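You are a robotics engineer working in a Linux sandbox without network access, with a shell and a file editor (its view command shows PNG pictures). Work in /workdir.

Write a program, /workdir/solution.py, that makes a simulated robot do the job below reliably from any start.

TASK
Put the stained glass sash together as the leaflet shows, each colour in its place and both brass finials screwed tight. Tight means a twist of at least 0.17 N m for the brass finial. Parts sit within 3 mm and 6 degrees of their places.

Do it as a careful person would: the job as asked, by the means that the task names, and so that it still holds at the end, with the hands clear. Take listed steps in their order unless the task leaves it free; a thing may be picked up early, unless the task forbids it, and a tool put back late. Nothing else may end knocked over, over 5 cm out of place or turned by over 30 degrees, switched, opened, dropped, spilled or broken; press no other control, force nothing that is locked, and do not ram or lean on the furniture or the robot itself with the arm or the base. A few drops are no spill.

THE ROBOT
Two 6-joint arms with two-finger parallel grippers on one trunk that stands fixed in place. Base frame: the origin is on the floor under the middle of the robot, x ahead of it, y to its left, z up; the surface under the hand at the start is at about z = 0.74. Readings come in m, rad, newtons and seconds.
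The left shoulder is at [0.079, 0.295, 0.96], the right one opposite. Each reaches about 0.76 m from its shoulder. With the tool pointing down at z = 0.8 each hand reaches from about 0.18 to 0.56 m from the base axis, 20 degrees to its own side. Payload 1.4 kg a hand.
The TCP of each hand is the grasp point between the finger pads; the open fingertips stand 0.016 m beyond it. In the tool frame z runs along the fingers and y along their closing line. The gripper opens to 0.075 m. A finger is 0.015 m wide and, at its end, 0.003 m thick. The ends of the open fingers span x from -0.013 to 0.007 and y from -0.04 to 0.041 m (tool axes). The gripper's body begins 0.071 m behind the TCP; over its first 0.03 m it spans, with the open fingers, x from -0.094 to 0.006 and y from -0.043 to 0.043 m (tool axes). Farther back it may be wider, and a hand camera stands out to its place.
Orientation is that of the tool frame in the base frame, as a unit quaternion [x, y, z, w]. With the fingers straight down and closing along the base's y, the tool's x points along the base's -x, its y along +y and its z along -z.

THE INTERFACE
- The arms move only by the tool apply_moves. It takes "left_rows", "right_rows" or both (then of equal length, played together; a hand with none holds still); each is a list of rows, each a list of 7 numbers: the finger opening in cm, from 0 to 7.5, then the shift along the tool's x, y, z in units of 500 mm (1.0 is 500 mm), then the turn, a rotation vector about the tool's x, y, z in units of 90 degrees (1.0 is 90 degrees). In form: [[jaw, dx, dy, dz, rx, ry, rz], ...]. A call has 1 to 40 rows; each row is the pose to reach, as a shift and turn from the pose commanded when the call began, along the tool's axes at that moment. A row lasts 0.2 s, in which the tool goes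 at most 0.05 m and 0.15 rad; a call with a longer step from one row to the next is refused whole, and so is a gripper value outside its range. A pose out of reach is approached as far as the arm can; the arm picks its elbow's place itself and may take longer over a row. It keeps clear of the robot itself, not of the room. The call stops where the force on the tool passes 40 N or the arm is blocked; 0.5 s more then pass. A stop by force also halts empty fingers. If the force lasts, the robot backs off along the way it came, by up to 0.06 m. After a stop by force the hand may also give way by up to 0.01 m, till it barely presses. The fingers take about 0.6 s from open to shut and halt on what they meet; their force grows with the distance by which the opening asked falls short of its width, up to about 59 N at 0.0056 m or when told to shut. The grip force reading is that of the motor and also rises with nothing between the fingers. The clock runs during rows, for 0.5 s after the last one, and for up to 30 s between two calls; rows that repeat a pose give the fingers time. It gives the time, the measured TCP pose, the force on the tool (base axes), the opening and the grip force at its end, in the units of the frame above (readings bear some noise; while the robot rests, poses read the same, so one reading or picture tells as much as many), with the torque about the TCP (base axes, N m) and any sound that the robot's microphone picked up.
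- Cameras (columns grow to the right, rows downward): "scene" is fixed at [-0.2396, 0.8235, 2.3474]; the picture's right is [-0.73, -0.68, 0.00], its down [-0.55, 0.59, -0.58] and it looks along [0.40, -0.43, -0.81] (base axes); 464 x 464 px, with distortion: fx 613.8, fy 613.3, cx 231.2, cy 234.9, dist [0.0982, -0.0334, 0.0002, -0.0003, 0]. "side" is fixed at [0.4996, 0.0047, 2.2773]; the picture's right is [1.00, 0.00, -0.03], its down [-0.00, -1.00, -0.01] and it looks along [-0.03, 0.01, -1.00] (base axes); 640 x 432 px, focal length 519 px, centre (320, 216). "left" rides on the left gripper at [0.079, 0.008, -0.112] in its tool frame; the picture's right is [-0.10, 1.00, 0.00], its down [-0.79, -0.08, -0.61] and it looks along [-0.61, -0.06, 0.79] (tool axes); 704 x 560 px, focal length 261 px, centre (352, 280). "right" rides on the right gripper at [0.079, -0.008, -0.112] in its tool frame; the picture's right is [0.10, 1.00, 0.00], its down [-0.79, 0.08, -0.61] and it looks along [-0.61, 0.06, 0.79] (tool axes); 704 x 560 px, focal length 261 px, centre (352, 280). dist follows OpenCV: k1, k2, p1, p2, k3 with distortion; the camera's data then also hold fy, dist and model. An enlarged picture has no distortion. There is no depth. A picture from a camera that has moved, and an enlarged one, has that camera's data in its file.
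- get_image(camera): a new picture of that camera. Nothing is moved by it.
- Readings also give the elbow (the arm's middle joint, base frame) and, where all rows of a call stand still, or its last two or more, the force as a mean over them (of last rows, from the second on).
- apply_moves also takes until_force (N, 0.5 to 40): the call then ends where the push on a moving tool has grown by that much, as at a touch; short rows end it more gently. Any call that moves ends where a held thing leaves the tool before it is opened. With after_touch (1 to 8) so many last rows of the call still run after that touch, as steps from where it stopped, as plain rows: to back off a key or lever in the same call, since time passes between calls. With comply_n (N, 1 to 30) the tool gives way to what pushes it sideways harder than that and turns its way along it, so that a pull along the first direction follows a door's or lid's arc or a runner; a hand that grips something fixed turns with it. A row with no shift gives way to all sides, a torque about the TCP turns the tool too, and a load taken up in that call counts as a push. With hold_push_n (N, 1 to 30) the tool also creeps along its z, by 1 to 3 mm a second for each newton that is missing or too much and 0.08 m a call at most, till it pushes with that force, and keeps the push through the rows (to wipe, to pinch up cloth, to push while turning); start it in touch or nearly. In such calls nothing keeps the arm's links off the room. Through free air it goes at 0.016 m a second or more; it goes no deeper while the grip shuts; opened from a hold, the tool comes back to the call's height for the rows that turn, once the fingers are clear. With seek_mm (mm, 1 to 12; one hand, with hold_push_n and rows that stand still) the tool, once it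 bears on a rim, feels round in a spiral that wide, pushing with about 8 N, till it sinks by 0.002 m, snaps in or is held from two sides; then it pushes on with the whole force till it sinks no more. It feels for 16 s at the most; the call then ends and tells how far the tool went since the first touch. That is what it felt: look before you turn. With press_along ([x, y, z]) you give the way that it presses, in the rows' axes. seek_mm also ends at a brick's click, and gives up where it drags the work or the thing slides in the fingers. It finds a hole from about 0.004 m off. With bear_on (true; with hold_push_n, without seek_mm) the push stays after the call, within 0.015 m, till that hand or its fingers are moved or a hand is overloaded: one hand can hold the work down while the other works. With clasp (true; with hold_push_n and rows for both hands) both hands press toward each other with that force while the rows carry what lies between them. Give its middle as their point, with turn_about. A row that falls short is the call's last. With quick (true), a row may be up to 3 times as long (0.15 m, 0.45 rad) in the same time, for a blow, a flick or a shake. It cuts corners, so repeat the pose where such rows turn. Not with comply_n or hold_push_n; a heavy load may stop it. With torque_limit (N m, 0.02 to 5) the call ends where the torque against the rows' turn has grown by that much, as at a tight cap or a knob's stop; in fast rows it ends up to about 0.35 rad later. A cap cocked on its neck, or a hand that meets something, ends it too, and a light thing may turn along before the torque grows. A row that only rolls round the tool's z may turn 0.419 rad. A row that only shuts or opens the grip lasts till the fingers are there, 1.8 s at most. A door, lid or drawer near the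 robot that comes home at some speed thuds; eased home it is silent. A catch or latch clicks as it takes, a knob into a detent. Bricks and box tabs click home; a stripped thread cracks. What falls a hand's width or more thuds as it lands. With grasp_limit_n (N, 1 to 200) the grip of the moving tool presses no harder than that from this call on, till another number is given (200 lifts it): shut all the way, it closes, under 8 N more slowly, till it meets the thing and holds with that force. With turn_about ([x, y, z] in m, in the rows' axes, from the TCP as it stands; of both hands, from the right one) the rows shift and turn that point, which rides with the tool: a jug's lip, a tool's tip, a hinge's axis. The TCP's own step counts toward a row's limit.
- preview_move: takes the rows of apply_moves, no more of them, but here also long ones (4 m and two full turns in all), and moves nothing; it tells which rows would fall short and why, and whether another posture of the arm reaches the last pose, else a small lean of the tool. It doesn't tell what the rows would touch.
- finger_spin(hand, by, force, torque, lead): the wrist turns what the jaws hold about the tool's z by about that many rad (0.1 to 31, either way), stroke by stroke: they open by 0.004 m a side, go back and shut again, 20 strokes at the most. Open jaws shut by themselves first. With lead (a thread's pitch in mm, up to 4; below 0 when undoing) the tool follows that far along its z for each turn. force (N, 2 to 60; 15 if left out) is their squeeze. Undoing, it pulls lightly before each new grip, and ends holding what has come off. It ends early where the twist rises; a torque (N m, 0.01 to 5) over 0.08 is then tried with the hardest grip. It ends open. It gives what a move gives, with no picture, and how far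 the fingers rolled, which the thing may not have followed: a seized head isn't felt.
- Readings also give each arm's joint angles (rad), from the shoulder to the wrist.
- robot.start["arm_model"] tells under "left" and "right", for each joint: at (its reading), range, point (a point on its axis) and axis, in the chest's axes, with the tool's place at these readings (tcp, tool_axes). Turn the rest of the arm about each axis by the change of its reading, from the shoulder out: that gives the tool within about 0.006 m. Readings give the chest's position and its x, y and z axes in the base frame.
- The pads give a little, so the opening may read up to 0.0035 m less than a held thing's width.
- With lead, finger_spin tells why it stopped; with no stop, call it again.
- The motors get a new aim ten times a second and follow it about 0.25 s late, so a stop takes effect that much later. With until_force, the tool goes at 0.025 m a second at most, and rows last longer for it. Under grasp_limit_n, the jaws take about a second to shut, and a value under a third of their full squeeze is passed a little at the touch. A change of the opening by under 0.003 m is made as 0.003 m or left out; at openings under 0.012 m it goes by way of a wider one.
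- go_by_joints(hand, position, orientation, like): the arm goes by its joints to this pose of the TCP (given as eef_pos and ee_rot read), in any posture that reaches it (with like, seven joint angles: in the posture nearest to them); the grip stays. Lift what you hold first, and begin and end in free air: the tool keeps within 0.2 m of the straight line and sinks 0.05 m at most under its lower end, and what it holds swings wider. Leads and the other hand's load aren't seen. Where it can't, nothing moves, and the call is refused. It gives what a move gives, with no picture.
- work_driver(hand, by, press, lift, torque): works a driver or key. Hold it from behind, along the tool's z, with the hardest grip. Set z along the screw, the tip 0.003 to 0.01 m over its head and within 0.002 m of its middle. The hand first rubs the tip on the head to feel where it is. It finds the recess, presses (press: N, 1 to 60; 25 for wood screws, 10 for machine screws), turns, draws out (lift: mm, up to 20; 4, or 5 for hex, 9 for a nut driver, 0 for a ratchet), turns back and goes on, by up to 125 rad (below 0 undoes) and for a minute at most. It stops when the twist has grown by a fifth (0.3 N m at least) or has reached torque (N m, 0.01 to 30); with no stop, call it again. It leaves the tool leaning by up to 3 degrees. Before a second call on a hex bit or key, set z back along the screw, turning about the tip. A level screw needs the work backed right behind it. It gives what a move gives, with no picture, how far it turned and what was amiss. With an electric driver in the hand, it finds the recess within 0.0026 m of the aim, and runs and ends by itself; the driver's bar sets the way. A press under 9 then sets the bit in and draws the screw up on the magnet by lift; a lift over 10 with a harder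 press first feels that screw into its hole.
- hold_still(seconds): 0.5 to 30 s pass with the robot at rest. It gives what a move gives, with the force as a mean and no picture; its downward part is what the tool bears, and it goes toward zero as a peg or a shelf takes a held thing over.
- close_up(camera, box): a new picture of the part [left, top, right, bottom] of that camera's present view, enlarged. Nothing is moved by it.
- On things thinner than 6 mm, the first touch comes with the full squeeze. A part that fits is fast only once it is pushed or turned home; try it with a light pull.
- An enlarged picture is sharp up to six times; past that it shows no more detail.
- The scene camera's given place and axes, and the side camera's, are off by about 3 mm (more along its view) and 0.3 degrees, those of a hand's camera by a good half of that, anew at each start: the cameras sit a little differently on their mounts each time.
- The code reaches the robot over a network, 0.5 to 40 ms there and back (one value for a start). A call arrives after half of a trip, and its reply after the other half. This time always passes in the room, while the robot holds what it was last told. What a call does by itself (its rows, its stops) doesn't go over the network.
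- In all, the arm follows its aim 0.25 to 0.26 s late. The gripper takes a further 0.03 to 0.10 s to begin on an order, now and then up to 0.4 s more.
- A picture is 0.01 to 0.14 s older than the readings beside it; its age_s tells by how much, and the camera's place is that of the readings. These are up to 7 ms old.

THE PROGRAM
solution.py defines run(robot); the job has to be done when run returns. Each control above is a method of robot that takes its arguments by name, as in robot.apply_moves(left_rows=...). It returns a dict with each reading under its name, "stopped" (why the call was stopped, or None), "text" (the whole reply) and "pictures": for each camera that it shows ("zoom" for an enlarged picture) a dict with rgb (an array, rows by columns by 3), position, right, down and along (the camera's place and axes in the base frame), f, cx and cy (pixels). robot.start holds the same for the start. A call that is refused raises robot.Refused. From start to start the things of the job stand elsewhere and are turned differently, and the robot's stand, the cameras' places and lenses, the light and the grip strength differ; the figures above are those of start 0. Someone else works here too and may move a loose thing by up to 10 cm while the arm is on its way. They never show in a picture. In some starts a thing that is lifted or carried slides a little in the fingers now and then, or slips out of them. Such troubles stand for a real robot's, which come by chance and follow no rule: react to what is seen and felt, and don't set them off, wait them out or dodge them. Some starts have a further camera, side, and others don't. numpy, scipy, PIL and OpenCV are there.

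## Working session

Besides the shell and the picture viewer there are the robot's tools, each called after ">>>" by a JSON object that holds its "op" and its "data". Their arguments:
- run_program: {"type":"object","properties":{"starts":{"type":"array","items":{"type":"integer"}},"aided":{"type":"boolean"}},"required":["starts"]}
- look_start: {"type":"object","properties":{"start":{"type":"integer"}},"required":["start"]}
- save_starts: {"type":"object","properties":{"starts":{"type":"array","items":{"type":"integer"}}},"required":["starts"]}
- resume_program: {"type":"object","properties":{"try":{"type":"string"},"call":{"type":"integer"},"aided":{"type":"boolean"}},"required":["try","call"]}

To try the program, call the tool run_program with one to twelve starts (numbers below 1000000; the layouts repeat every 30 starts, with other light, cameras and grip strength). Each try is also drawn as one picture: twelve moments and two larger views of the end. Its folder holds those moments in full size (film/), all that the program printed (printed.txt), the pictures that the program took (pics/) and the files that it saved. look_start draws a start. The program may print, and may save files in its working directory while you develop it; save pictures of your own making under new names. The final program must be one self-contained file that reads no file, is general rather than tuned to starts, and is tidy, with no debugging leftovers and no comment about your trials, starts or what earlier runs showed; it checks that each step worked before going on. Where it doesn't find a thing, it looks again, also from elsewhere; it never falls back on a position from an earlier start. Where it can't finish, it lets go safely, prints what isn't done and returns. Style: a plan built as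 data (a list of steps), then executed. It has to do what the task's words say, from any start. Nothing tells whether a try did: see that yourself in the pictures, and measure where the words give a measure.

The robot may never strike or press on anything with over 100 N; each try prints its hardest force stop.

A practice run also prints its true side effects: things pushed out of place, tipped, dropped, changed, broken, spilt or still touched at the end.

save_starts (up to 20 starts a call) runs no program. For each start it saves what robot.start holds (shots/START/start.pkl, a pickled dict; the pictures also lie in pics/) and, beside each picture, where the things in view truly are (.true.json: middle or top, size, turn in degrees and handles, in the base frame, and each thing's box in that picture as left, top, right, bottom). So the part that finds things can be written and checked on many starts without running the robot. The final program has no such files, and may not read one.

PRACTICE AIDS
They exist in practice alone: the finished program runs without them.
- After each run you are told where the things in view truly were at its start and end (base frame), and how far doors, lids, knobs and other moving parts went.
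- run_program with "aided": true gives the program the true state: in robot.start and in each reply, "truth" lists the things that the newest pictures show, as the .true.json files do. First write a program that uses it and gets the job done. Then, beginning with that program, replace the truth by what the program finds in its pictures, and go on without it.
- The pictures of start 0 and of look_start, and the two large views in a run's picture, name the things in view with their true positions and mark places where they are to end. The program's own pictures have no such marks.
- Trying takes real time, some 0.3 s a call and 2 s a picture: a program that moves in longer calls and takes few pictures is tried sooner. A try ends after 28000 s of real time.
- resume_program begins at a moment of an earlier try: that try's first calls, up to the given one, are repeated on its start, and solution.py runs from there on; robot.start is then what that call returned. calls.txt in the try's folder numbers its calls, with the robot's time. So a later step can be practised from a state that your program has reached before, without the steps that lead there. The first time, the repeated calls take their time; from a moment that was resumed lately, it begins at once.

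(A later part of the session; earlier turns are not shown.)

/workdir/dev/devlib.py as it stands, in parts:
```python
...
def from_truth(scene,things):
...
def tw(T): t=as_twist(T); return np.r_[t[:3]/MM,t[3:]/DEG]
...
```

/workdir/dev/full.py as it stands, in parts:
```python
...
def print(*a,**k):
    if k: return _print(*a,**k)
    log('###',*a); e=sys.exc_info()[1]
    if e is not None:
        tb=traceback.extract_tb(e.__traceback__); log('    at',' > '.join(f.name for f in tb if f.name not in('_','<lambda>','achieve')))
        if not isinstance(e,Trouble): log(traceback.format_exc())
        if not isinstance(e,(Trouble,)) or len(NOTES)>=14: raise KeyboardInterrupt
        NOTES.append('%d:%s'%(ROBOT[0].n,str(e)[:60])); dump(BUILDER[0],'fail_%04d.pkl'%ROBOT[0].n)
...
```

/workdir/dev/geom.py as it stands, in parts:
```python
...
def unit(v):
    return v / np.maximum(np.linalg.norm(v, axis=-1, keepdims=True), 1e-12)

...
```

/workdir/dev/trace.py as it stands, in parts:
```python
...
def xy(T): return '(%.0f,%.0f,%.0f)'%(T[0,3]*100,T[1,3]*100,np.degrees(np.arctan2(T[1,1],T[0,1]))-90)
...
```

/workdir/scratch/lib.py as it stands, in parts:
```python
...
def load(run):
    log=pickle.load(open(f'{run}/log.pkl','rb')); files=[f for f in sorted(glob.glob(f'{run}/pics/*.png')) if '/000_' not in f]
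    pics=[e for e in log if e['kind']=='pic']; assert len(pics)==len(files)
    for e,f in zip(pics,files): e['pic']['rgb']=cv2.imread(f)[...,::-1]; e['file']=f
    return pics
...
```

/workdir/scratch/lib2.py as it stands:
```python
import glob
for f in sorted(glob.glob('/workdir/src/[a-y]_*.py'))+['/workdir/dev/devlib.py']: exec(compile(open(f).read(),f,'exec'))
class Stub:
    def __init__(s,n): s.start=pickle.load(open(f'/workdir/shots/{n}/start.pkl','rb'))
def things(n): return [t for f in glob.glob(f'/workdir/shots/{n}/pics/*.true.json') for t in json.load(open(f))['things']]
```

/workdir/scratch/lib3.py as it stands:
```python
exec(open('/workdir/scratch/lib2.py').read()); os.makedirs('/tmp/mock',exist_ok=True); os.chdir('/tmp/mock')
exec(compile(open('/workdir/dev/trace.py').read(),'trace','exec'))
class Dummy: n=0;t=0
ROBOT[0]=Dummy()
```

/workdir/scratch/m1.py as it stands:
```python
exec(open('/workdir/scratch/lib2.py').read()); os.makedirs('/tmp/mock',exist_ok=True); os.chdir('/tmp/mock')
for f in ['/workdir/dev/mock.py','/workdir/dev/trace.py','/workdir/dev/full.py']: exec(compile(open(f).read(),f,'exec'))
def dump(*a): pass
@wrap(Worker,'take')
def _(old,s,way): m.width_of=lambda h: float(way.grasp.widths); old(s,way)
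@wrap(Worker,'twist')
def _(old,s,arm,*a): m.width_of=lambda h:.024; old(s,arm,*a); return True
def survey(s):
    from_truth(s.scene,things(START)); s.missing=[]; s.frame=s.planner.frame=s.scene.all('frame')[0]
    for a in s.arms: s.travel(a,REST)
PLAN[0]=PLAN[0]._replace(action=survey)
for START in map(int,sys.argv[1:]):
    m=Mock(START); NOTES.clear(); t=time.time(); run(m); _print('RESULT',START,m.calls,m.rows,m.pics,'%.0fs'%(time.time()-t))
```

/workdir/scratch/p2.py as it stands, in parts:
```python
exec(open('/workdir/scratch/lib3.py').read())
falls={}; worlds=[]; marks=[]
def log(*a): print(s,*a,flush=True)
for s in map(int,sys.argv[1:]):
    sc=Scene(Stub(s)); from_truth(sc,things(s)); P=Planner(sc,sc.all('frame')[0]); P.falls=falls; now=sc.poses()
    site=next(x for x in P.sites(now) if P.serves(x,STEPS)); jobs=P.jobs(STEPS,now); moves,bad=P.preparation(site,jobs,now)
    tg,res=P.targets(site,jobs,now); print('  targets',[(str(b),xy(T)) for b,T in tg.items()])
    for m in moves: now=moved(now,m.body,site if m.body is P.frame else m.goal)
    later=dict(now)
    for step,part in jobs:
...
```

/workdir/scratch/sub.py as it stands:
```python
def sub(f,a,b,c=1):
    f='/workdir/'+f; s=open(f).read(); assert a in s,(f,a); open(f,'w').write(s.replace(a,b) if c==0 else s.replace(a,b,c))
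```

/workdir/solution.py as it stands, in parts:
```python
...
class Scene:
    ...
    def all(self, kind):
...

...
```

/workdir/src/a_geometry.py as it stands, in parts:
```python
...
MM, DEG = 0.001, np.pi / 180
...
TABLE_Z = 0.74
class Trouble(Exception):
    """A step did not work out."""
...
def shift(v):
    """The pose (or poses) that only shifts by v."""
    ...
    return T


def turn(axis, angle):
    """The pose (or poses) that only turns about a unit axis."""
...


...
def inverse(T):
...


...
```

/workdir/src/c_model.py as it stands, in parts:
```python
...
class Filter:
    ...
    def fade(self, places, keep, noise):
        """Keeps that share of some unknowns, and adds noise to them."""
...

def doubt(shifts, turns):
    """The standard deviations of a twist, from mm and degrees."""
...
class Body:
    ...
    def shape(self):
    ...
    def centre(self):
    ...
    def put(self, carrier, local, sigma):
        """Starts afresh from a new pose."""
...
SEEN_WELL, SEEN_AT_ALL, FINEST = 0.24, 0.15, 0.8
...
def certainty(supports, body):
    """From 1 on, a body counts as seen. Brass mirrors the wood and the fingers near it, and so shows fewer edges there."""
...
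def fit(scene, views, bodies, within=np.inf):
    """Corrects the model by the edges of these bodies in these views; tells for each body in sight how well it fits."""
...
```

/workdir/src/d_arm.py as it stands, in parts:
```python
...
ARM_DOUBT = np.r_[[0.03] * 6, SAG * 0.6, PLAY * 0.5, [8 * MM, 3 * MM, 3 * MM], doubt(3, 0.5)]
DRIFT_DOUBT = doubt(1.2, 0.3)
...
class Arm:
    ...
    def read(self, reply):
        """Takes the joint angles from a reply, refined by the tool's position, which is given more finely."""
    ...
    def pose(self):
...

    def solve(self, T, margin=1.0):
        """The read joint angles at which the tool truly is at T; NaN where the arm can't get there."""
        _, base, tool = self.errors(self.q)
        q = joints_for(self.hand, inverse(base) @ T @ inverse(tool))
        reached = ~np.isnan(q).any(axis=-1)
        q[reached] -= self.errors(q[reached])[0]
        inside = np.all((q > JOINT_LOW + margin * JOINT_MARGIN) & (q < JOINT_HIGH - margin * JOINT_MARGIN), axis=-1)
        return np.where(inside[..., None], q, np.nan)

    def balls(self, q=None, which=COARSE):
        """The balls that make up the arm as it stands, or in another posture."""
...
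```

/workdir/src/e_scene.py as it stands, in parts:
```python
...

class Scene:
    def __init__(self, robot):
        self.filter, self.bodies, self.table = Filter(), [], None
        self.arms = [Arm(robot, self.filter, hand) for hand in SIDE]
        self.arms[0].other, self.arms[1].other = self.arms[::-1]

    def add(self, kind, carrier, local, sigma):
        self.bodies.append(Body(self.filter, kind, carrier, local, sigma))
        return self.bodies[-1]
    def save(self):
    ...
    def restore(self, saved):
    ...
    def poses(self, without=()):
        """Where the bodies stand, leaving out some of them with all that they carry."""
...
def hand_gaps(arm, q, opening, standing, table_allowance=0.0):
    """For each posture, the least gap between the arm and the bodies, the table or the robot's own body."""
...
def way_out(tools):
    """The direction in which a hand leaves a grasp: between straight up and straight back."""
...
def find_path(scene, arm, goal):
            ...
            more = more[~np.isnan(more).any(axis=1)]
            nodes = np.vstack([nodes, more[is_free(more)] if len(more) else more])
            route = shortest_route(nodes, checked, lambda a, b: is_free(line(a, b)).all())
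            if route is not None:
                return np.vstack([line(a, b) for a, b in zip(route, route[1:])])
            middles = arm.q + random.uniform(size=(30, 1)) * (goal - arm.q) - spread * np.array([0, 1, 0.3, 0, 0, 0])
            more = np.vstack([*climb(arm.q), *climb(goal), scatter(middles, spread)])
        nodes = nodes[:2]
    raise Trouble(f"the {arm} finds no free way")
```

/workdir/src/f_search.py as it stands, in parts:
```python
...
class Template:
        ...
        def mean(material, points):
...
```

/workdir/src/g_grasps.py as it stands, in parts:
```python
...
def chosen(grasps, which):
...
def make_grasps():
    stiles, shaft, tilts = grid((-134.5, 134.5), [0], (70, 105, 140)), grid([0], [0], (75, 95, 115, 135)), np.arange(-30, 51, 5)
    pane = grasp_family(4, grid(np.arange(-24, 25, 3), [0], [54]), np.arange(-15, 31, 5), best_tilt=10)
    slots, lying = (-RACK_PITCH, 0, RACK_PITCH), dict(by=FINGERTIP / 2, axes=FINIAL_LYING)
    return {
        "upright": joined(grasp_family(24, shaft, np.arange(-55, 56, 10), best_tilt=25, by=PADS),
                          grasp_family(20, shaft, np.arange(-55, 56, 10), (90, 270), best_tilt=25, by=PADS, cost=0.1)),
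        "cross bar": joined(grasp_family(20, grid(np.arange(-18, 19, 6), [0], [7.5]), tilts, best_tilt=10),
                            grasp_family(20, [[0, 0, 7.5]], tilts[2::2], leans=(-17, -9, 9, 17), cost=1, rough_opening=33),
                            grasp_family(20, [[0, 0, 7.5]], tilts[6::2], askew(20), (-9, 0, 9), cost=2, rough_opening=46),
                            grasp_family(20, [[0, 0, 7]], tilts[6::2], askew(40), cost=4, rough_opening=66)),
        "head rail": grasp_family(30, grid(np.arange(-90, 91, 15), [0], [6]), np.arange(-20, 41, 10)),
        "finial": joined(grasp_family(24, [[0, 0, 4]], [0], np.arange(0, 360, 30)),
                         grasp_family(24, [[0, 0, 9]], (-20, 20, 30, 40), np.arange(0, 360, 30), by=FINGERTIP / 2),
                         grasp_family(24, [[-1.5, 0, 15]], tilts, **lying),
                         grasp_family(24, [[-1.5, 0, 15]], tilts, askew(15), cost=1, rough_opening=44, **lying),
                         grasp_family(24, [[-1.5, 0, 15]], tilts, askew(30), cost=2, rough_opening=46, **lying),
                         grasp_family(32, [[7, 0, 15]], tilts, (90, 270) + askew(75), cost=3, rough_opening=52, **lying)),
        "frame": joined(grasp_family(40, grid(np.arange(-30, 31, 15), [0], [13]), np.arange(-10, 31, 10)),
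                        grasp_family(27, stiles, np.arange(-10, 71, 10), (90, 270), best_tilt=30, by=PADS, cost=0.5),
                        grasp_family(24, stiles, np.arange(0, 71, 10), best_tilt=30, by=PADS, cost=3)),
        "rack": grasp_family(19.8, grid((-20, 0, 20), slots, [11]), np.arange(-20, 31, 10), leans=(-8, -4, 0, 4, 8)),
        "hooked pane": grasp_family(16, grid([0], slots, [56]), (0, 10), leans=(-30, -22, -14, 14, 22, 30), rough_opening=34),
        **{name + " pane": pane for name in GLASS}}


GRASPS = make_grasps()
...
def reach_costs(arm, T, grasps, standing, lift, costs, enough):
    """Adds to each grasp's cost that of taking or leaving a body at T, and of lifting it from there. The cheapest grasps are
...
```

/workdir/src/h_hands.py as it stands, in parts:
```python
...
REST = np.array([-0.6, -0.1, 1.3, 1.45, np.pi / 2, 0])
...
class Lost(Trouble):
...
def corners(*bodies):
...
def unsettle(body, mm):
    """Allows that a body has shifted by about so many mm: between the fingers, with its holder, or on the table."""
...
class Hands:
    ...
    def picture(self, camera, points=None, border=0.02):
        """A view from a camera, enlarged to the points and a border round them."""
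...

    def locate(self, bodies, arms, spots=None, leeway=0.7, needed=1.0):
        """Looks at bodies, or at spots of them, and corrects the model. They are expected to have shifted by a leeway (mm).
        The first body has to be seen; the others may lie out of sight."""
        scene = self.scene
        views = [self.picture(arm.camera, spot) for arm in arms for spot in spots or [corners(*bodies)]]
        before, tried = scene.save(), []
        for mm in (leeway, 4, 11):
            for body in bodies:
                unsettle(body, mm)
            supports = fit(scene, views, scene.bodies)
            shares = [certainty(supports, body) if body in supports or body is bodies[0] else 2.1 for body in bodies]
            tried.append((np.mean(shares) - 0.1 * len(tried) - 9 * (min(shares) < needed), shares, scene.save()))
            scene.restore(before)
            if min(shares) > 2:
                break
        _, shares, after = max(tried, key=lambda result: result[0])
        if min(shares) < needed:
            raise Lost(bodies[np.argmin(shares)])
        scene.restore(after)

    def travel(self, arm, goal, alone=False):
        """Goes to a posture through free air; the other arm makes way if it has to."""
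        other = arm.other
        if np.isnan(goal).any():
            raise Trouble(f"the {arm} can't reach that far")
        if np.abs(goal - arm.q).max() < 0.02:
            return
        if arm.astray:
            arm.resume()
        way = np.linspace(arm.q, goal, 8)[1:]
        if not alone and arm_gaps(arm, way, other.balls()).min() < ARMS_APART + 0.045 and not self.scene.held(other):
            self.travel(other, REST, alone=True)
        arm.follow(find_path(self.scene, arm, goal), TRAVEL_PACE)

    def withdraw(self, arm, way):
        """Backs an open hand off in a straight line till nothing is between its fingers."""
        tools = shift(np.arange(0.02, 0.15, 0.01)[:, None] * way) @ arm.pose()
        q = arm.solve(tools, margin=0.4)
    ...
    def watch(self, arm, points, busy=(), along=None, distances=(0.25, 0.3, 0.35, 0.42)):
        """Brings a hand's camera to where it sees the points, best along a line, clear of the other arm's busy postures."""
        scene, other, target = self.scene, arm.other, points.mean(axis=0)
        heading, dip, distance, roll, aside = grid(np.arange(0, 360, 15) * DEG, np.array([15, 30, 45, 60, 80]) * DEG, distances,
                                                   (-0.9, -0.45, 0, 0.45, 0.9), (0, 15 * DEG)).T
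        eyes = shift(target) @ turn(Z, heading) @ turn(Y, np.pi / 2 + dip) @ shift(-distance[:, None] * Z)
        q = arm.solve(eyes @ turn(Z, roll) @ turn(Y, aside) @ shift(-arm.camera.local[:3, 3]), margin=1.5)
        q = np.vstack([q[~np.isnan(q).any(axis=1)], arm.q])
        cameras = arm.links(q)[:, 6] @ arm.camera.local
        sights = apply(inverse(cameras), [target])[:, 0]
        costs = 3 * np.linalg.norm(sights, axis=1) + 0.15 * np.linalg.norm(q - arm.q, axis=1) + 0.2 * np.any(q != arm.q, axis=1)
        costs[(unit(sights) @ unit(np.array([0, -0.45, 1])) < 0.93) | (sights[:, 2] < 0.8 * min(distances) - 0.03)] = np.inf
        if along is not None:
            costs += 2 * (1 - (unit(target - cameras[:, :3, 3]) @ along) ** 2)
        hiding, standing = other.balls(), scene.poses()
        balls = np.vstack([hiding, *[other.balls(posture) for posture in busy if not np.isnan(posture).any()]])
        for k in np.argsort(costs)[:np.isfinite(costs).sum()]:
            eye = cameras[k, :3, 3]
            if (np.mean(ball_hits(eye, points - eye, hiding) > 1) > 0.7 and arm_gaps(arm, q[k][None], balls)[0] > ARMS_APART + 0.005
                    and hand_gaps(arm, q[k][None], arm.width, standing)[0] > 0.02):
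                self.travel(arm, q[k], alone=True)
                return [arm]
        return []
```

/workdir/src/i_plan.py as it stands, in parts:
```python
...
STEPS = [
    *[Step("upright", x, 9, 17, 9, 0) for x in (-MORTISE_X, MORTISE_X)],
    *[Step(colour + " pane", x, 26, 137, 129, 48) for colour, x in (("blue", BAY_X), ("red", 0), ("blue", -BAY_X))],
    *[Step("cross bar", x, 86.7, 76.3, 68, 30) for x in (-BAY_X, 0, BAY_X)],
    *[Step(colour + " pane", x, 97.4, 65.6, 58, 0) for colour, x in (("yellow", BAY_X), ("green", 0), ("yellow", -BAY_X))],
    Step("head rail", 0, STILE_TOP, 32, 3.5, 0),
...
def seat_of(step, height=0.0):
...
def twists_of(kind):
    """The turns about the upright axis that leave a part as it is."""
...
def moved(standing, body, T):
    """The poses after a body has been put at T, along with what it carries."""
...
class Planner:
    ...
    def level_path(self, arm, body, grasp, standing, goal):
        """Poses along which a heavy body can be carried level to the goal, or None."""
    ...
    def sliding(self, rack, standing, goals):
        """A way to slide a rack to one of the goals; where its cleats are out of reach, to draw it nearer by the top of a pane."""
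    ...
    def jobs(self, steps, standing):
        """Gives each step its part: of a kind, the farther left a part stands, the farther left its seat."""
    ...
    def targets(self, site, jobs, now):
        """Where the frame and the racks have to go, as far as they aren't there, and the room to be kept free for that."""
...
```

```bash
cd /workdir && export OMP_NUM_THREADS=1; python - <<'E'
exec(open('scratch/sub.py').read())
s=open('src/h_hands.py').read()
a=s.index('    def locate('); b=s.index('    def travel(')
s=s[:a]+'''    def locate(self, bodies, arms, spots=None, leeway=0.7, needed=1.0):
        """Looks at bodies, or at spots of them, and corrects the model. They are expected to have shifted by a leeway (mm);
        failing that, farther, or the cameras aren't quite where they seem, or what is held has slid down in the fingers.
        The first body has to be seen; the others may lie out of sight."""
        scene, first = self.scene, bodies[0]
        views = [self.picture(arm.camera, spot) for arm in arms for spot in spots or [corners(*bodies)]]
        slips = np.arange(6 * MM, min(0.045, 0.6 * first.shape.radius), 6 * MM) if isinstance(first.carrier, Arm) else []
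        before, tried = scene.save(), []
        for mm, astray, slip in [(leeway, [], 0), (4, [], 0), (leeway, arms, 0), (11, [], 0), *[(4, [], slip) for slip in slips]]:
            if slip:
                first.local = shift(slip * unit(first.carrier.pose()[2, :3] * [-1, 0, -1])) @ first.local
            for body in bodies:
                unsettle(body, mm)
            for arm in astray:
                arm.mistrust()
            supports = fit(scene, views, scene.bodies)
            shares = [certainty(supports, body) if body in supports or body is first else 2.1 for body in bodies]
            merit = np.mean(shares) + 2 * np.mean(list(supports.values()) or [0]) - 0.1 * min(len(tried), 3) - 0.2 * bool(astray)
            tried.append((merit - 9 * (min(shares) < needed), shares, scene.save()))
            scene.restore(before)
            if min(shares) > 2 and np.median(list(supports.values())) > SEEN_WELL:
                break
        _, shares, after = max(tried, key=lambda result: result[0])
        if min(shares) < needed:
            raise Lost(bodies[np.argmin(shares)])
        scene.restore(after)

'''+s[b:]
open('src/h_hands.py','w').write(s)
sub('src/d_arm.py','''    def solve(self, T, margin=1.0):''','''    def mistrust(self):
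        """Allows that the arm's errors are somewhat other than learnt so far."""
        self.filter.fade(self.places, 1, np.diag(np.square(0.25 * ARM_DOUBT)))
        self.filter.fade(self.drift, 1, np.diag(np.square(3 * DRIFT_DOUBT)))

    def solve(self, T, margin=1.0):''')
sub('src/h_hands.py','''            self.travel(other, REST, alone=True)
''','''            try:
                self.travel(other, REST, alone=True)
            except NoWay:
                self.travel(arm, REST, alone=True)
                self.travel(other, REST, alone=True)
''')
sub('src/h_hands.py','''        hiding, standing = other.balls(), scene.poses()
''','''        hiding, standing, barred = other.balls(), scene.poses(), 0
''')
sub('src/h_hands.py','''                self.travel(arm, q[k], alone=True)
                return [arm]
''','''                with contextlib.suppress(NoWay):
                    self.travel(arm, q[k], alone=True)
                    return [arm]
                barred += 1
                if barred > 2:
                    break
''')
sub('src/e_scene.py','''raise Trouble(f"the {arm} finds no free way")''','''raise NoWay(f"the {arm} finds no free way")''')
sub('src/e_scene.py','''class Scene:''','''class NoWay(Trouble):
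    """No free path was found."""


class Scene:''')
E
cat > scratch/d2.py <<'E'
exec(open('/workdir/scratch/lib3.py').read())
for f in sys.argv[1:]:
    scene,saved,bodies,views=load('/workdir/runs/'+f); print(f,[str(b) for b in bodies]); scene.restore(saved)
    H=Hands.__new__(Hands); H.scene=scene; it=iter(views); H.picture=lambda *a:next(it)
    arms=[v.camera.carrier for v in views]; P=[a.pose() for a in arms]
    try: H.locate(bodies,arms)
    except Lost: pass
    print('   arm shift',[tw(inverse(T)@a.pose()).round(1) for a,T in zip(arms,P)])
E
python scratch/d2.py 023_start101/loc_0193.pkl 023_start90/loc_0{114,169,228}.pkl 023_start96/loc_0648.pkl 023_start98/loc_0{067,695}.pkl; cat /tmp/p_all.txt
```

```text
023_start101/loc_0193.pkl ['upright', 'frame']
[0 0s w13]   look lr upright 0.23/0.21/0.21/0.17/0.19/0.18/0.29/0.21/0.54 d[  3.    1.8 -32.9   0.7  -3.    0.1]; frame 0.64/0.64/0.60/0.65/0.64/0.65/0.65/0.65/0.66 d[-0.1  0.  -0.   0.   0.   0.1]
   arm shift [array([-0.2,  1. , -1. , -0.5,  0.5,  0.1]), array([ 1. ,  0.4, -0.6,  0.1, -0.2, -0.9])]
023_start90/loc_0114.pkl ['rack']
[0 0s w16]   LOST l rack 0.09/0.09/0.11/0.05 d[-0.  0.  0.  0.  0.  0.]
   arm shift [array([0., 0., 0., 0., 0., 0.])]
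023_start90/loc_0169.pkl ['upright']
[0 0s w18]   LOST l upright 0.16/0.20/0.11/0.21 d[0. 0. 0. 0. 0. 0.]
   arm shift [array([ 0.,  0., -0.,  0.,  0.,  0.])]
023_start90/loc_0228.pkl ['upright', 'frame']
[0 0s w27]   look lr upright 0.15/0.19/0.20/0.18/0.54 d[ 5.8 -0.7 -7.7 -0.5 -3.2  0.5]; frame 0.64/0.65/0.56/0.64/0.65 d[ 0.2 -0.2 -0.   0.  -0.  -0.1]
   arm shift [array([-2.9, -1.9, -0.1,  0.3,  0. , -0.3]), array([-0.3,  0.4,  0.3,  0. , -0. , -0.1])]
023_start96/loc_0648.pkl ['finial', 'frame']
[0 0s w29]   look rl finial 0.32/0.22/0.38/0.18/0.03/0.06 d[-1.  -0.  -0.2  0.   0.2  0. ]; frame 0.07/0.01/0.38/0.04/0.07/-1.00 d[ 0.1 -0.1  0.   0.   0.   0. ]
   arm shift [array([ 0.3, -1. , -1.7, -0.1,  0.5,  0.1]), array([ 2.1,  0.5, -0.4,  0.4, -0.1,  0.5])]
023_start98/loc_0067.pkl ['finial']
[0 0s w30]   LOST r finial 0.00/0.00/0.00/0.00 d[0. 0. 0. 0. 0. 0.]
   arm shift [array([-0.,  0.,  0.,  0.,  0.,  0.])]
023_start98/loc_0695.pkl ['finial', 'frame']
[0 0s w33]   LOST lr finial 0.30/0.13/0.32/0.15/0.31/0.09 d[0. 0. 0. 0. 0. 0.]; frame 0.08/0.07/0.11/0.07/0.07/0.01 d[0. 0. 0. 0. 0. 0.]
   arm shift [array([0., 0., 0., 0., 0., 0.]), array([0., 0., 0., 0., 0., 0.])]
0 site (35,-5,90) bad 0 3s croR heaR finL racL fraR
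1 site (33,2,90) bad 14 1s croL heaR
1 site (36,2,90) bad 14 2s croL heaR finR
1 site (36,2,70) bad 0 3s croR croL heaL finR fraL
2 site (34,1,70) bad 0 3s croR heaL finR finL fraL
3 site (37,1,90) bad 1 2s croR heaR fraR
3 site (37,2,80) bad 1 2s croR heaR fraR
3 site (37,2,-260) bad 1 2s croR heaR fraL
3 site (34,1,90) bad 1 2s croR heaR fraL
3 site (40,1,90) bad 1 2s croR heaR fraR
3 site (37,4,90) bad 1 2s croR heaR fraL
3 site (37,-0,-260) bad 1 2s croR heaR fraL
3 site (37,-0,80) bad 1 2s croR heaR fraR
4 site (38,4,90) bad 0 3s croR finL racL fraL croL~
5 site (33,2,80) bad 0 2s croL~ heaR racL fraL
6 site (35,1,90) bad 14 2s croL~ heaR finR
6 site (38,1,90) bad 14 3s croR croL~ heaL finR racL
6 site (35,4,90) bad 14 2s croL~ heaR finR
6 site (35,-1,90) bad 14 2s croL~ heaR finR
6 site (35,2,-260) bad 14 2s croL~ heaR finR
6 site (35,2,80) bad 14 3s croL~ heaR finR racL
6 site (36,-0,-260) bad 14 2s croL~ heaR finR
6 site (38,-1,90) bad 14 2s croL~ heaR finR
7 site (34,-0,-250) bad 0 1s croL finR fraR
8 site (37,-4,90) bad 0 2s croL~ heaL finR fraL
9 site (38,-0,90) bad 14 2s croL croR~ heaR finL~ racR
9 site (37,-1,-260) bad 14 3s croR croR~ heaR finL~ racR
9 site (38,2,90) bad 0 3s croR croR~ heaR finL~ racR fraL
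10 site (33,-0,90) bad 14 2s croL croL finL~
10 site (33,2,90) bad 14 2s croL croR finL~
10 site (33,-3,90) bad 14 2s croL croL finL~
10 site (33,-5,90) bad 14 2s croL croR finL~
10 site (33,-8,90) bad 14 2s croL croL finL~
10 site (34,-6,80) bad 14 2s croL croL finL~
10 site (37,-6,90) bad 2 3s croL croR heaL finL~ fraL!
10 site (33,1,80) bad 14 2s croL croR finL~
11 site (38,-0,90) bad 0 4s croR~ croL finR~ finL racL fraL croR~
12 site (33,10,90) bad 14 1s croL
12 site (33,6,90) bad 14 1s heaR finL~
12 site (36,7,90) bad 0 3s croR heaR finR fraL!
13 site (40,-0,90) bad 1 3s croR croL racL~ racL fraL
13 site (37,-0,-260) bad 1 4s croR croL heaL racL~ racL fraR
13 site (37,-1,90) bad 1 3s croR croL heaL racL~ racL fraL
```

```bash
cd /workdir && export OMP_NUM_THREADS=1; sleep 200; awk '{if(!($1 in b)||$5<b[$1]){b[$1]=$5; l[$1]=$0}; n[$1]++} END{for(k=0;k<30;k++) print n[k], l[k]}' /tmp/p_all.txt | tail -20; python scratch/p2.py 3 6 10 13 15 26 | cut -c1-200
```

```text
8 10 site (37,-6,90) bad 2 3s croL croR heaL finL~ fraL!
1 11 site (38,-0,90) bad 0 4s croR~ croL finR~ finL racL fraL croR~
3 12 site (36,7,90) bad 0 3s croR heaR finR fraL!
8 13 site (40,-0,90) bad 1 3s croR croL racL~ racL fraL
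1 14 site (35,-0,90) bad 0 2s croR racL fraL
8 15 site (36,-8,90) bad 1 4s heaR finL racL racR fraR!
1 16 site (39,-4,90) bad 0 3s croL~ heaL finL racL fraL
1 17 site (33,1,80) bad 0 2s croL heaR fraL finL~
1 18 site (38,4,90) bad 0 2s croR finL racL fraL
1 19 site (37,4,90) bad 0 3s croR heaL finL~ racL fraL
1 20 site (36,-6,90) bad 0 3s croR heaR finL racL racR finR~ fraR!
8 21 site (38,-0,90) bad 1 2s croR croL croL~ fraL
1 22 site (37,-3,90) bad 0 3s croR croL~ heaR finR racL fraR
1 23 site (39,-4,90) bad 0 2s croR~ croR finR~ finL~ fraR
1 24 site (37,-3,90) bad 0 2s croR~ croL~ heaL finR fraL
1 25 site (33,-0,90) bad 0 3s croL croR heaR finL~ finL fraL
8 26 site (38,-4,90) bad 3 3s croR~ heaR finL finR racR fraL
1 27 site (33,-0,90) bad 0 2s croR heaR finR~ finL fraL
1 28 site (37,6,90) bad 0 3s croL croL heaR finL racL fraL
1 29 site (38,-0,90) bad 0 2s croR croL heaR fraL
3 site (37,1,90) bad 1 2s croR heaR fraR
  targets [('frame', '(37,1,90)')]
  stuck cross bar 87.4 (22,35,-152)
6 site (35,1,90) bad 14 2s croL~ heaR finR
  targets [('frame', '(35,1,90)')]
  stuck upright -43.7 (48,39,-120)
  stuck blue pane 87.4 (43,28,-112)
  stuck red pane 0 (58,-31,-107)
  stuck blue pane -87.4 (47,-28,-107)
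  stuck cross bar -87.4 (55,-19,-169)
  stuck cross bar 0 (45,-2,-79)
  stuck cross bar 87.4 (26,0,89)
  stuck yellow pane 87.4 (49,26,-112)
  stuck green pane 0 (54,23,-112)
  stuck yellow pane -87.4 (52,-30,-107)
  stuck head rail 0 (42,-42,-3)
  stuck finial -136 (38,-21,-87)
10 site (33,-0,90) bad 14 3s croL croL finL~
  targets [('frame', '(33,-0,90)'), ('rack', '(52,18,-86)')]
  stuck upright -43.7 (43,28,-89)
  stuck upright 43.7 (50,28,-89)
  stuck blue pane 87.4 (57,21,-86)
  stuck red pane 0 (60,-33,-61)
  stuck blue pane -87.4 (50,-39,-61)
  stuck cross bar -87.4 (36,-32,-85)
  stuck cross bar 0 (42,42,76)
  stuck cross bar 87.4 (34,54,-268)
  stuck yellow pane 87.4 (63,21,-86)
  stuck green pane 0 (69,22,-86)
  stuck yellow pane -87.4 (55,-36,-61)
  stuck head rail 0 (44,-5,-97)
13 site (40,-0,90) bad 1 3s croR croL racL~ racL fraL
  targets [('frame', '(40,-0,90)'), ('rack', '(51,30,-82)')]
  stuck cross bar 0 (66,12,-93)
15 site (36,-8,90) bad 1 3s heaR finL racL racR fraR!
  targets [('frame', '(36,-8,90)'), ('rack', '(53,-29,-112)'), ('rack', '(50,22,-99)')]
  stuck cross bar 0 (71,-6,-91)
26 site (38,-4,90) bad 3 3s croR~ heaR finL finR racR fraL
  targets [('frame', '(38,-4,90)'), ('rack', '(50,-46,-94)'), ('rack', '(58,21,-120)')]
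  stuck blue pane 87.4 (60,15,-106)
  stuck yellow pane 87.4 (66,14,-106)
  stuck green pane 0 (71,12,-106)
```

View /tmp/m.png

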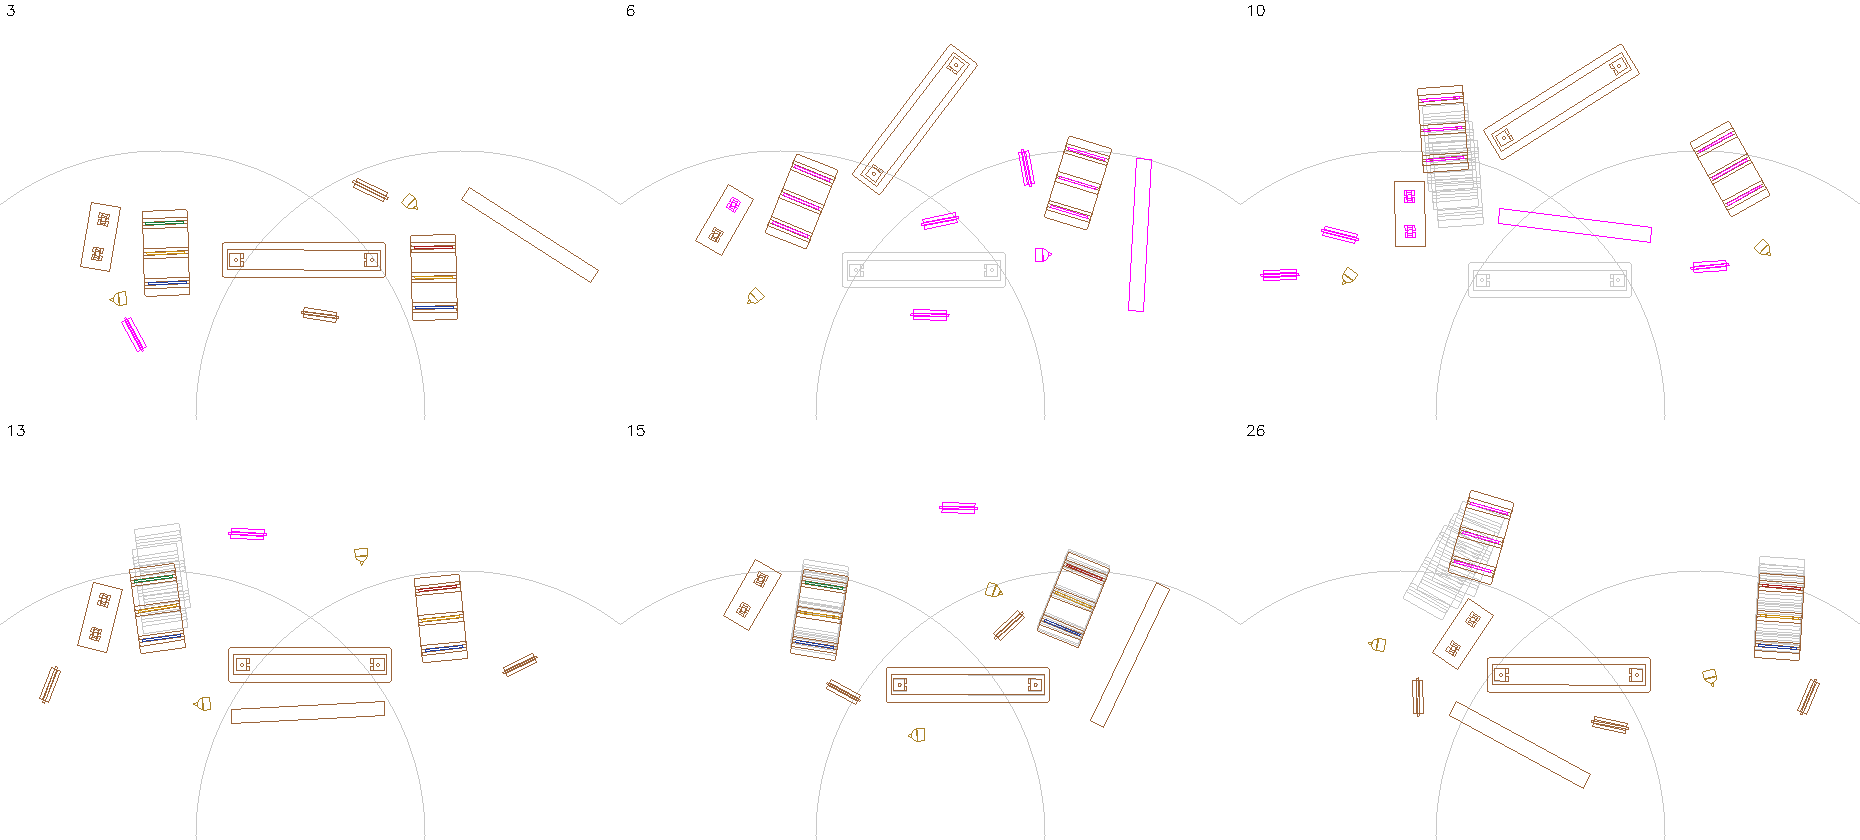

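```bash
cd /workdir && export OMP_NUM_THREADS=1; (python scratch/m1.py 10 21 > /tmp/m_a.txt 2>&1 &); python scratch/m1.py 26 > /tmp/m_b.txt 2>&1; cat > scratch/p3.py <<'E'
exec(open('/workdir/scratch/lib3.py').read())
s=int(sys.argv[1]); kind=sys.argv[2]; at=np.array(list(map(float,sys.argv[3:5])))/100
sc=Scene(Stub(s)); from_truth(sc,things(s)); now=sc.poses(); b=min(sc.all(kind),key=lambda b:np.linalg.norm(b.centre()[:2]-at)); G=GRASPS[kind]
for arm in sc.arms:
    tools=now[b]@G.poses; out=way_out(tools); q=arm.solve(shift(np.array([0*out,.02*out,.045*out,0*out+.008*Z]))@tools); ok=~np.isnan(q).any(axis=2)
    print(arm,'reach',ok.sum(axis=1),'all',ok.all(axis=0).sum(),'of',len(tools))
    rows=[]
    for k in np.flatnonzero(ok.all(axis=0)):
        g={str(x)+xy(T):hand_gaps(arm,q[:,k],G.openings[k],{x:T},1).min() for x,T in now.items()}; own=hand_gaps(arm,q[:,k],G.openings[k],{},1).min(); tb=hand_gaps(arm,q[:,k],G.openings[k],{},.002).min()
        w=min(g,key=g.get); rows.append((min(g[w],tb),k,'own %.0f table %.0f %s %.0f'%(own*1000,tb*1000,w,g[w]*1000),tw(G.poses[k]).round(0),q[0,k]))
    for r in sorted(rows,key=lambda r:-r[0])[:4]: print('  ',*r[2:])
E
python scratch/p3.py 3 'cross bar' 22 35; python scratch/p3.py 6 frame 60 0; grep -h -e site -e '###' -e RESULT -e 'done' -e CARRY /tmp/m_b.txt | cut -c1-130 | uniq | head -40
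```

```text
left hand reach [81 83 94 83] all 81 of 398
   own 1 table 1 upright(38,43,-100) -9 [ -7.   4.  21. 161.   4.  28.] [-0.22  0.61  2.17  0.77  1.75  0.36]
   own -24 table -24 frame(59,6,-24) -24 [ -4.   5.  22. 162.   2.  14.] [-0.17  0.46  2.34  0.6   1.79  0.37]
   own 20 table 6 upright(38,43,-100) -31 [-27.   0.  21. 174.  -0.  47.] [-0.39  0.76  1.97  0.92  1.52  0.08]
   own -9 table -9 upright(38,43,-100) -31 [ -7.   2.  22. 169.   2.  30.] [-0.29  0.57  2.21  0.72  1.65  0.24]
right hand reach [5 8 9 5] all 5 of 398
   own -60 table -60 frame(59,6,-24) -60 [  9.   7.  18. 141.  51. -66.] [1.36 1.24 0.91 0.08 1.7  0.11]
   own -107 table -107 frame(59,6,-24) -107 [ 10.   6.  19. 148.  21. -67.] [1.38 1.26 0.88 0.12 1.89 0.48]
   own -112 table -112 frame(59,6,-24) -112 [ 11.   4.  19. 154.  27. -72.] [1.42 1.36 0.66 0.3  2.01 0.4 ]
   own -126 table -126 frame(59,6,-24) -126 [  9.   4.  20. 154.  -8. -56.] [1.38 1.46 0.38 0.59 1.94 0.87]
left hand reach [43 43 35 43] all 34 of 254
   own 30 table 30 frame(65,3,-217) 8 [134.   0. 140.  91.  91. -52.] [0.61 1.   0.88 1.17 2.62 1.5 ]
   own 30 table 30 frame(65,3,-217) 8 [134.   0. 105.  84.  84. -59.] [0.65 1.09 0.94 1.09 2.8  1.58]
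   own 30 table 30 frame(65,3,-217) 8 [134.   0. 140.  98.  98. -45.] [0.56 0.98 0.83 1.2  2.44 1.44]
   own 30 table 30 frame(65,3,-217) 8 [ 134.    0.  140. -147.    0.  103.] [ 0.27  0.49  2.14 -0.71  1.22 -0.13]
right hand reach [12 12 12 11] all 11 of 254
   own 30 table 30 frame(65,3,-217) 8 [134.   0. 140.  91.  91. -52.] [ 0.65  0.84  1.33 -0.09  1.34 -0.14]
   own 30 table 30 frame(65,3,-217) 8 [134.   0. 140.  84.  84. -59.] [ 0.64  0.81  1.53 -0.45  1.31 -0.1 ]
   own 30 table 30 frame(65,3,-217) 8 [134.   0. 140.  98.  98. -45.] [ 0.66  0.93  1.03  0.29  1.37 -0.17]
   own 30 table 30 frame(65,3,-217) 8 [134.   0. 105.  84.  84. -59.] [ 0.64  0.89  1.55 -0.54  1.31 -0.1 ]
[4 0s w9] site (38,-4,90) bad 3 4s croR~ heaR finL finR racR fraL
[4 0s w13] site (39,-5,-260) bad 3 4s croR~ heaL finL finL~ racR fraL
[4 0s w16] site (35,-4,90) bad 3 4s croR~ heaL finL finL racR fraR
[4 0s w20] site (36,-3,-260) bad 3 4s croR~ heaL finR~ finL racR fraR
[4 0s w26] site (35,-6,90) bad 3 5s croR~ heaL finL finL racR fraR
[4 0s w31] site (36,-0,-250) bad 3 5s croR~ heaL finR~ finL racR fraR
[4 0s w34] site (36,-5,-260) bad 3 4s croR~ heaL finL finR racR fraR
[4 0s w38] site (37,-8,-260) bad 3 3s croR~ heaL finL finR racR fraR
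[4 0s w38] CARRY cross bar to (28,-12,-102)
[17 0s w41] site (38,-4,90) bad 3 2s heaL finR finL racR fraL
[17 0s w44] site (38,-4,90) bad 3 3s heaL finL finL racR fraL
[17 0s w47] site (39,-5,-260) bad 3 3s heaL finL finR racR fraL
[17 0s w50] site (37,-3,-260) bad 3 3s heaL finR finL racR fraR
[17 0s w53] site (36,-0,-250) bad 3 3s heaL finL finR racR fraR
[17 0s w56] site (37,-4,-250) bad 3 2s heaL finR finL racR fraR
[17 0s w60] site (35,-4,90) bad 3 4s croL heaL finR finR racR fraR
[17 0s w63] site (38,-1,90) bad 3 3s heaL finR finL racR fraL
[17 0s w63] CARRY head rail to (40,46,-37)
[33 0s w71] CARRY finial to (28,3,-103)
[47 0s w72] CARRY finial to (43,31,-44)
[62 0s w82] CARRY rack to (50,-46,-94)
[75 0s w84] CARRY frame to (38,-4,90)
[219 0s w116] site (38,-4,90) bad 3 1s fraL
[219 0s w117] site (37,-5,-260) bad 3 1s fraR
[219 0s w118] site (37,-3,-260) bad 3 1s fraR
[219 0s w118] site (40,-5,-260) bad 3 1s fraL
[219 0s w119] site (35,-4,90) bad 3 1s croR fraR
[219 0s w120] site (38,-8,-260) bad 3 1s fraL
[219 0s w121] site (35,-6,90) bad 3 1s croR fraR
[219 0s w121] CARRY frame to (38,-4,90)
[234 0s w122] site (38,-4,90) bad 3 1s fraL
[234 0s w123] site (38,-4,90) bad 3 1s fraL
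[234 0s w124] site (37,-5,-260) bad 3 1s fraR
[234 0s w124] site (37,-3,-260) bad 3 1s fraR
[234 0s w125] site (40,-5,-260) bad 3 1s fraL
[234 0s w126] site (35,-4,90) bad 3 1s croR fraR
[234 0s w126] site (38,-8,-260) bad 3 1s fraL
[234 0s w127] site (35,-6,90) bad 3 1s croR fraR
[234 0s w127] CARRY frame to (38,-4,90)
[248 0s w128] site (38,-4,90) bad 3 1s fraL
```

```bash
cd /workdir && export OMP_NUM_THREADS=1; grep -h -e '###' -e RESULT -e 'done' /tmp/m_a.txt | cut -c1-160 | uniq | cut -d']' -f2- | uniq -c | head; cat > scratch/p4.py <<'E'
exec(open('/workdir/scratch/lib3.py').read())
s=int(sys.argv[1]); sc=Scene(Stub(s)); from_truth(sc,things(s)); F=sc.all('frame')[0]; P=Planner(sc,F)
x,y,yaw=map(float,sys.argv[2:5]); site=shift([x/100,y/100,TABLE_Z])@turn(Z,yaw*DEG); F.put(None,site,doubt(0,0))
for b in list(sc.bodies):
    if b.kind in('head rail','finial','cross bar'): sc.bodies.remove(b)
for st,u in zip(STEPS,sc.all('upright')): u.put(F,seat_of(st),doubt(0,0))
now=sc.poses(); steps=[t for t in STEPS if 'pane' in t.kind]; jobs=P.jobs(steps,now); tg,res=P.targets(now[F],jobs,now); print([(str(b),xy(now[b]),xy(T)) for b,T in tg.items()])
for b,goal in tg.items():
    for name in ('rack','hooked pane'):
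        G=GRASPS[name]
        for arm in sc.arms:
            c=reach_costs(arm,now[b],G,now,.008,G.costs,400); tools=now[b]@G.poses; print(name,arm,'ik',(~np.isnan(arm.solve(tools)).any(axis=1)).sum(),'take',np.isfinite(c).sum(),'leave',np.isfinite(reach_costs(arm,goal,G,moved(now,b,goal),.02,c,400)).sum(),len(c))
    print(P.sliding(b,now,goal[None]))
E
python scratch/p4.py 26 38 -4 90; python scratch/p4.py 10 37 -6 90
```

```text
      3  ### Couldn't bring the frame and the parts in reach yet: the left hand finds no free way.
      8  ### Couldn't set in the green pane at 0 mm yet: no hand can bring a green pane to its seat.
      1 
      1 RESULT 10 405 1901 102 274s
[('rack', '(55,-46,-94)', '(50,-46,-94)'), ('rack', '(66,14,-106)', '(58,21,-120)')]
rack left hand ik 0 take 0 leave 0 540
rack right hand ik 311 take 40 leave 36 540
hooked pane left hand ik 0 take 0 leave 0 72
hooked pane right hand ik 38 take 28 leave 28 72
Carry(body=<__main__.Body object at 0x7fac14675450>, arm=<__main__.Arm object at 0x7fac14675090>, grasp=Grasps(poses=array([[-1.  ,  0.  ,  0.  ,  0.02],
       [ 0.  ,  1.  ,  0.  , -0.06],
       [-0.  ,  0.  , -1.  ,  0.03],
       [ 0.  ,  0.  ,  0.  ,  1.  ]]), points=array([ 0.02, -0.06,  0.01]), widths=np.float64(0.0198), openings=np.float64(0.0358), costs=np.float64(0.0), rough=np.False_), goal=array([[-0.07,  1.  ,  0.  ,  0.5 ],
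       [-1.  , -0.07,  0.  , -0.46],
       [ 0.  ,  0.  ,  1.  ,  0.74],
       [ 0.  ,  0.  ,  0.  ,  1.  ]]), cost=np.float64(0.4096229452204652))
rack left hand ik 29 take 0 leave 0 540
rack right hand ik 0 take 0 leave 0 540
hooked pane left hand ik 20 take 16 leave 13 72
hooked pane right hand ik 0 take 0 leave 0 72
None
[('rack', '(63,21,-86)', '(52,18,-86)')]
rack left hand ik 115 take 15 leave 15 540
rack right hand ik 0 take 0 leave 0 540
hooked pane left hand ik 27 take 19 leave 13 72
hooked pane right hand ik 0 take 0 leave 0 72
None
```

```bash
cd /workdir && export OMP_NUM_THREADS=1; cat > scratch/p5.py <<'E'
exec(open('/workdir/scratch/lib3.py').read())
s=int(sys.argv[1]); sc=Scene(Stub(s)); from_truth(sc,things(s)); F=sc.all('frame')[0]; P=Planner(sc,F)
x,y,yaw=map(float,sys.argv[2:5]); site=shift([x/100,y/100,TABLE_Z])@turn(Z,yaw*DEG)
for b in list(sc.bodies):
    if b.kind in('head rail','finial','cross bar'): sc.bodies.remove(b)
now=sc.poses(); G=GRASPS['frame']
for goal in site@twists_of('frame'):
  for arm in sc.arms:
    c=reach_costs(arm,now[F],G,now,.008,G.costs,400); d=reach_costs(arm,goal,G,moved(now,F,goal),.02,c,400); e=reach_costs(arm,goal,G,{F:goal},.02,c,400)
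    print(xy(goal),arm,'take',np.isfinite(c).sum(),'leave',np.isfinite(d).sum(),'leave alone',np.isfinite(e).sum())
    for j in np.argsort(d)[:min(6,np.isfinite(d).sum())]: print('   ',tw(G.poses[j]).round(0),'%.1f'%d[j],P.level_path(arm,F,chosen(G,j),now,goal) is not None)
E
python scratch/p5.py 6 35 1 90;  python scratch/p5.py 6 38 -1 90; tail -n +1 /tmp/m_a.txt | grep -e '###' -e RESULT -e done | cut -d']' -f2- | uniq -c | tail -4; python scratch/p2.py 21 | cut -c1-150
```

```text
(35,1,90) left hand take 13 leave 8 leave alone 8
    [ 134.    0.  140. -174.    0.   47.] 3.0 True
    [ 134.    0.  140. -169.    0.   62.] 3.0 True
    [ 134.    0.  140. -163.    0.   76.] 3.2 True
    [ 134.    0.  105. -156.    0.   90.] 3.4 True
    [ 134.    0.  140. -156.    0.   90.] 3.4 True
    [ 134.    0.  105. -147.    0.  103.] 3.8 True
(35,1,90) right hand take 6 leave 0 leave alone 0
(35,1,-90) left hand take 13 leave 0 leave alone 0
(35,1,-90) right hand take 6 leave 0 leave alone 0
(38,-1,90) left hand take 13 leave 7 leave alone 8
    [ 134.    0.  140. -174.    0.   47.] 3.0 True
    [ 134.    0.  140. -169.    0.   62.] 3.0 True
    [ 134.    0.  140. -163.    0.   76.] 3.2 True
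    [ 134.    0.  105. -156.    0.   90.] 3.4 True
    [ 134.    0.  140. -156.    0.   90.] 3.4 True
    [ 134.    0.  105. -147.    0.  103.] 3.8 True
(38,-1,90) right hand take 6 leave 0 leave alone 0
(38,-1,-90) left hand take 13 leave 0 leave alone 0
(38,-1,-90) right hand take 6 leave 0 leave alone 0
      3  ### Couldn't bring the frame and the parts in reach yet: the left hand finds no free way.
      8  ### Couldn't set in the green pane at 0 mm yet: no hand can bring a green pane to its seat.
      1 
      1 RESULT 10 405 1901 102 274s
21 site (38,-0,90) bad 1 2s croR croL croL~ fraL
  targets [('frame', '(38,-0,90)')]
  stuck finial 136 (27,29,-191)
```

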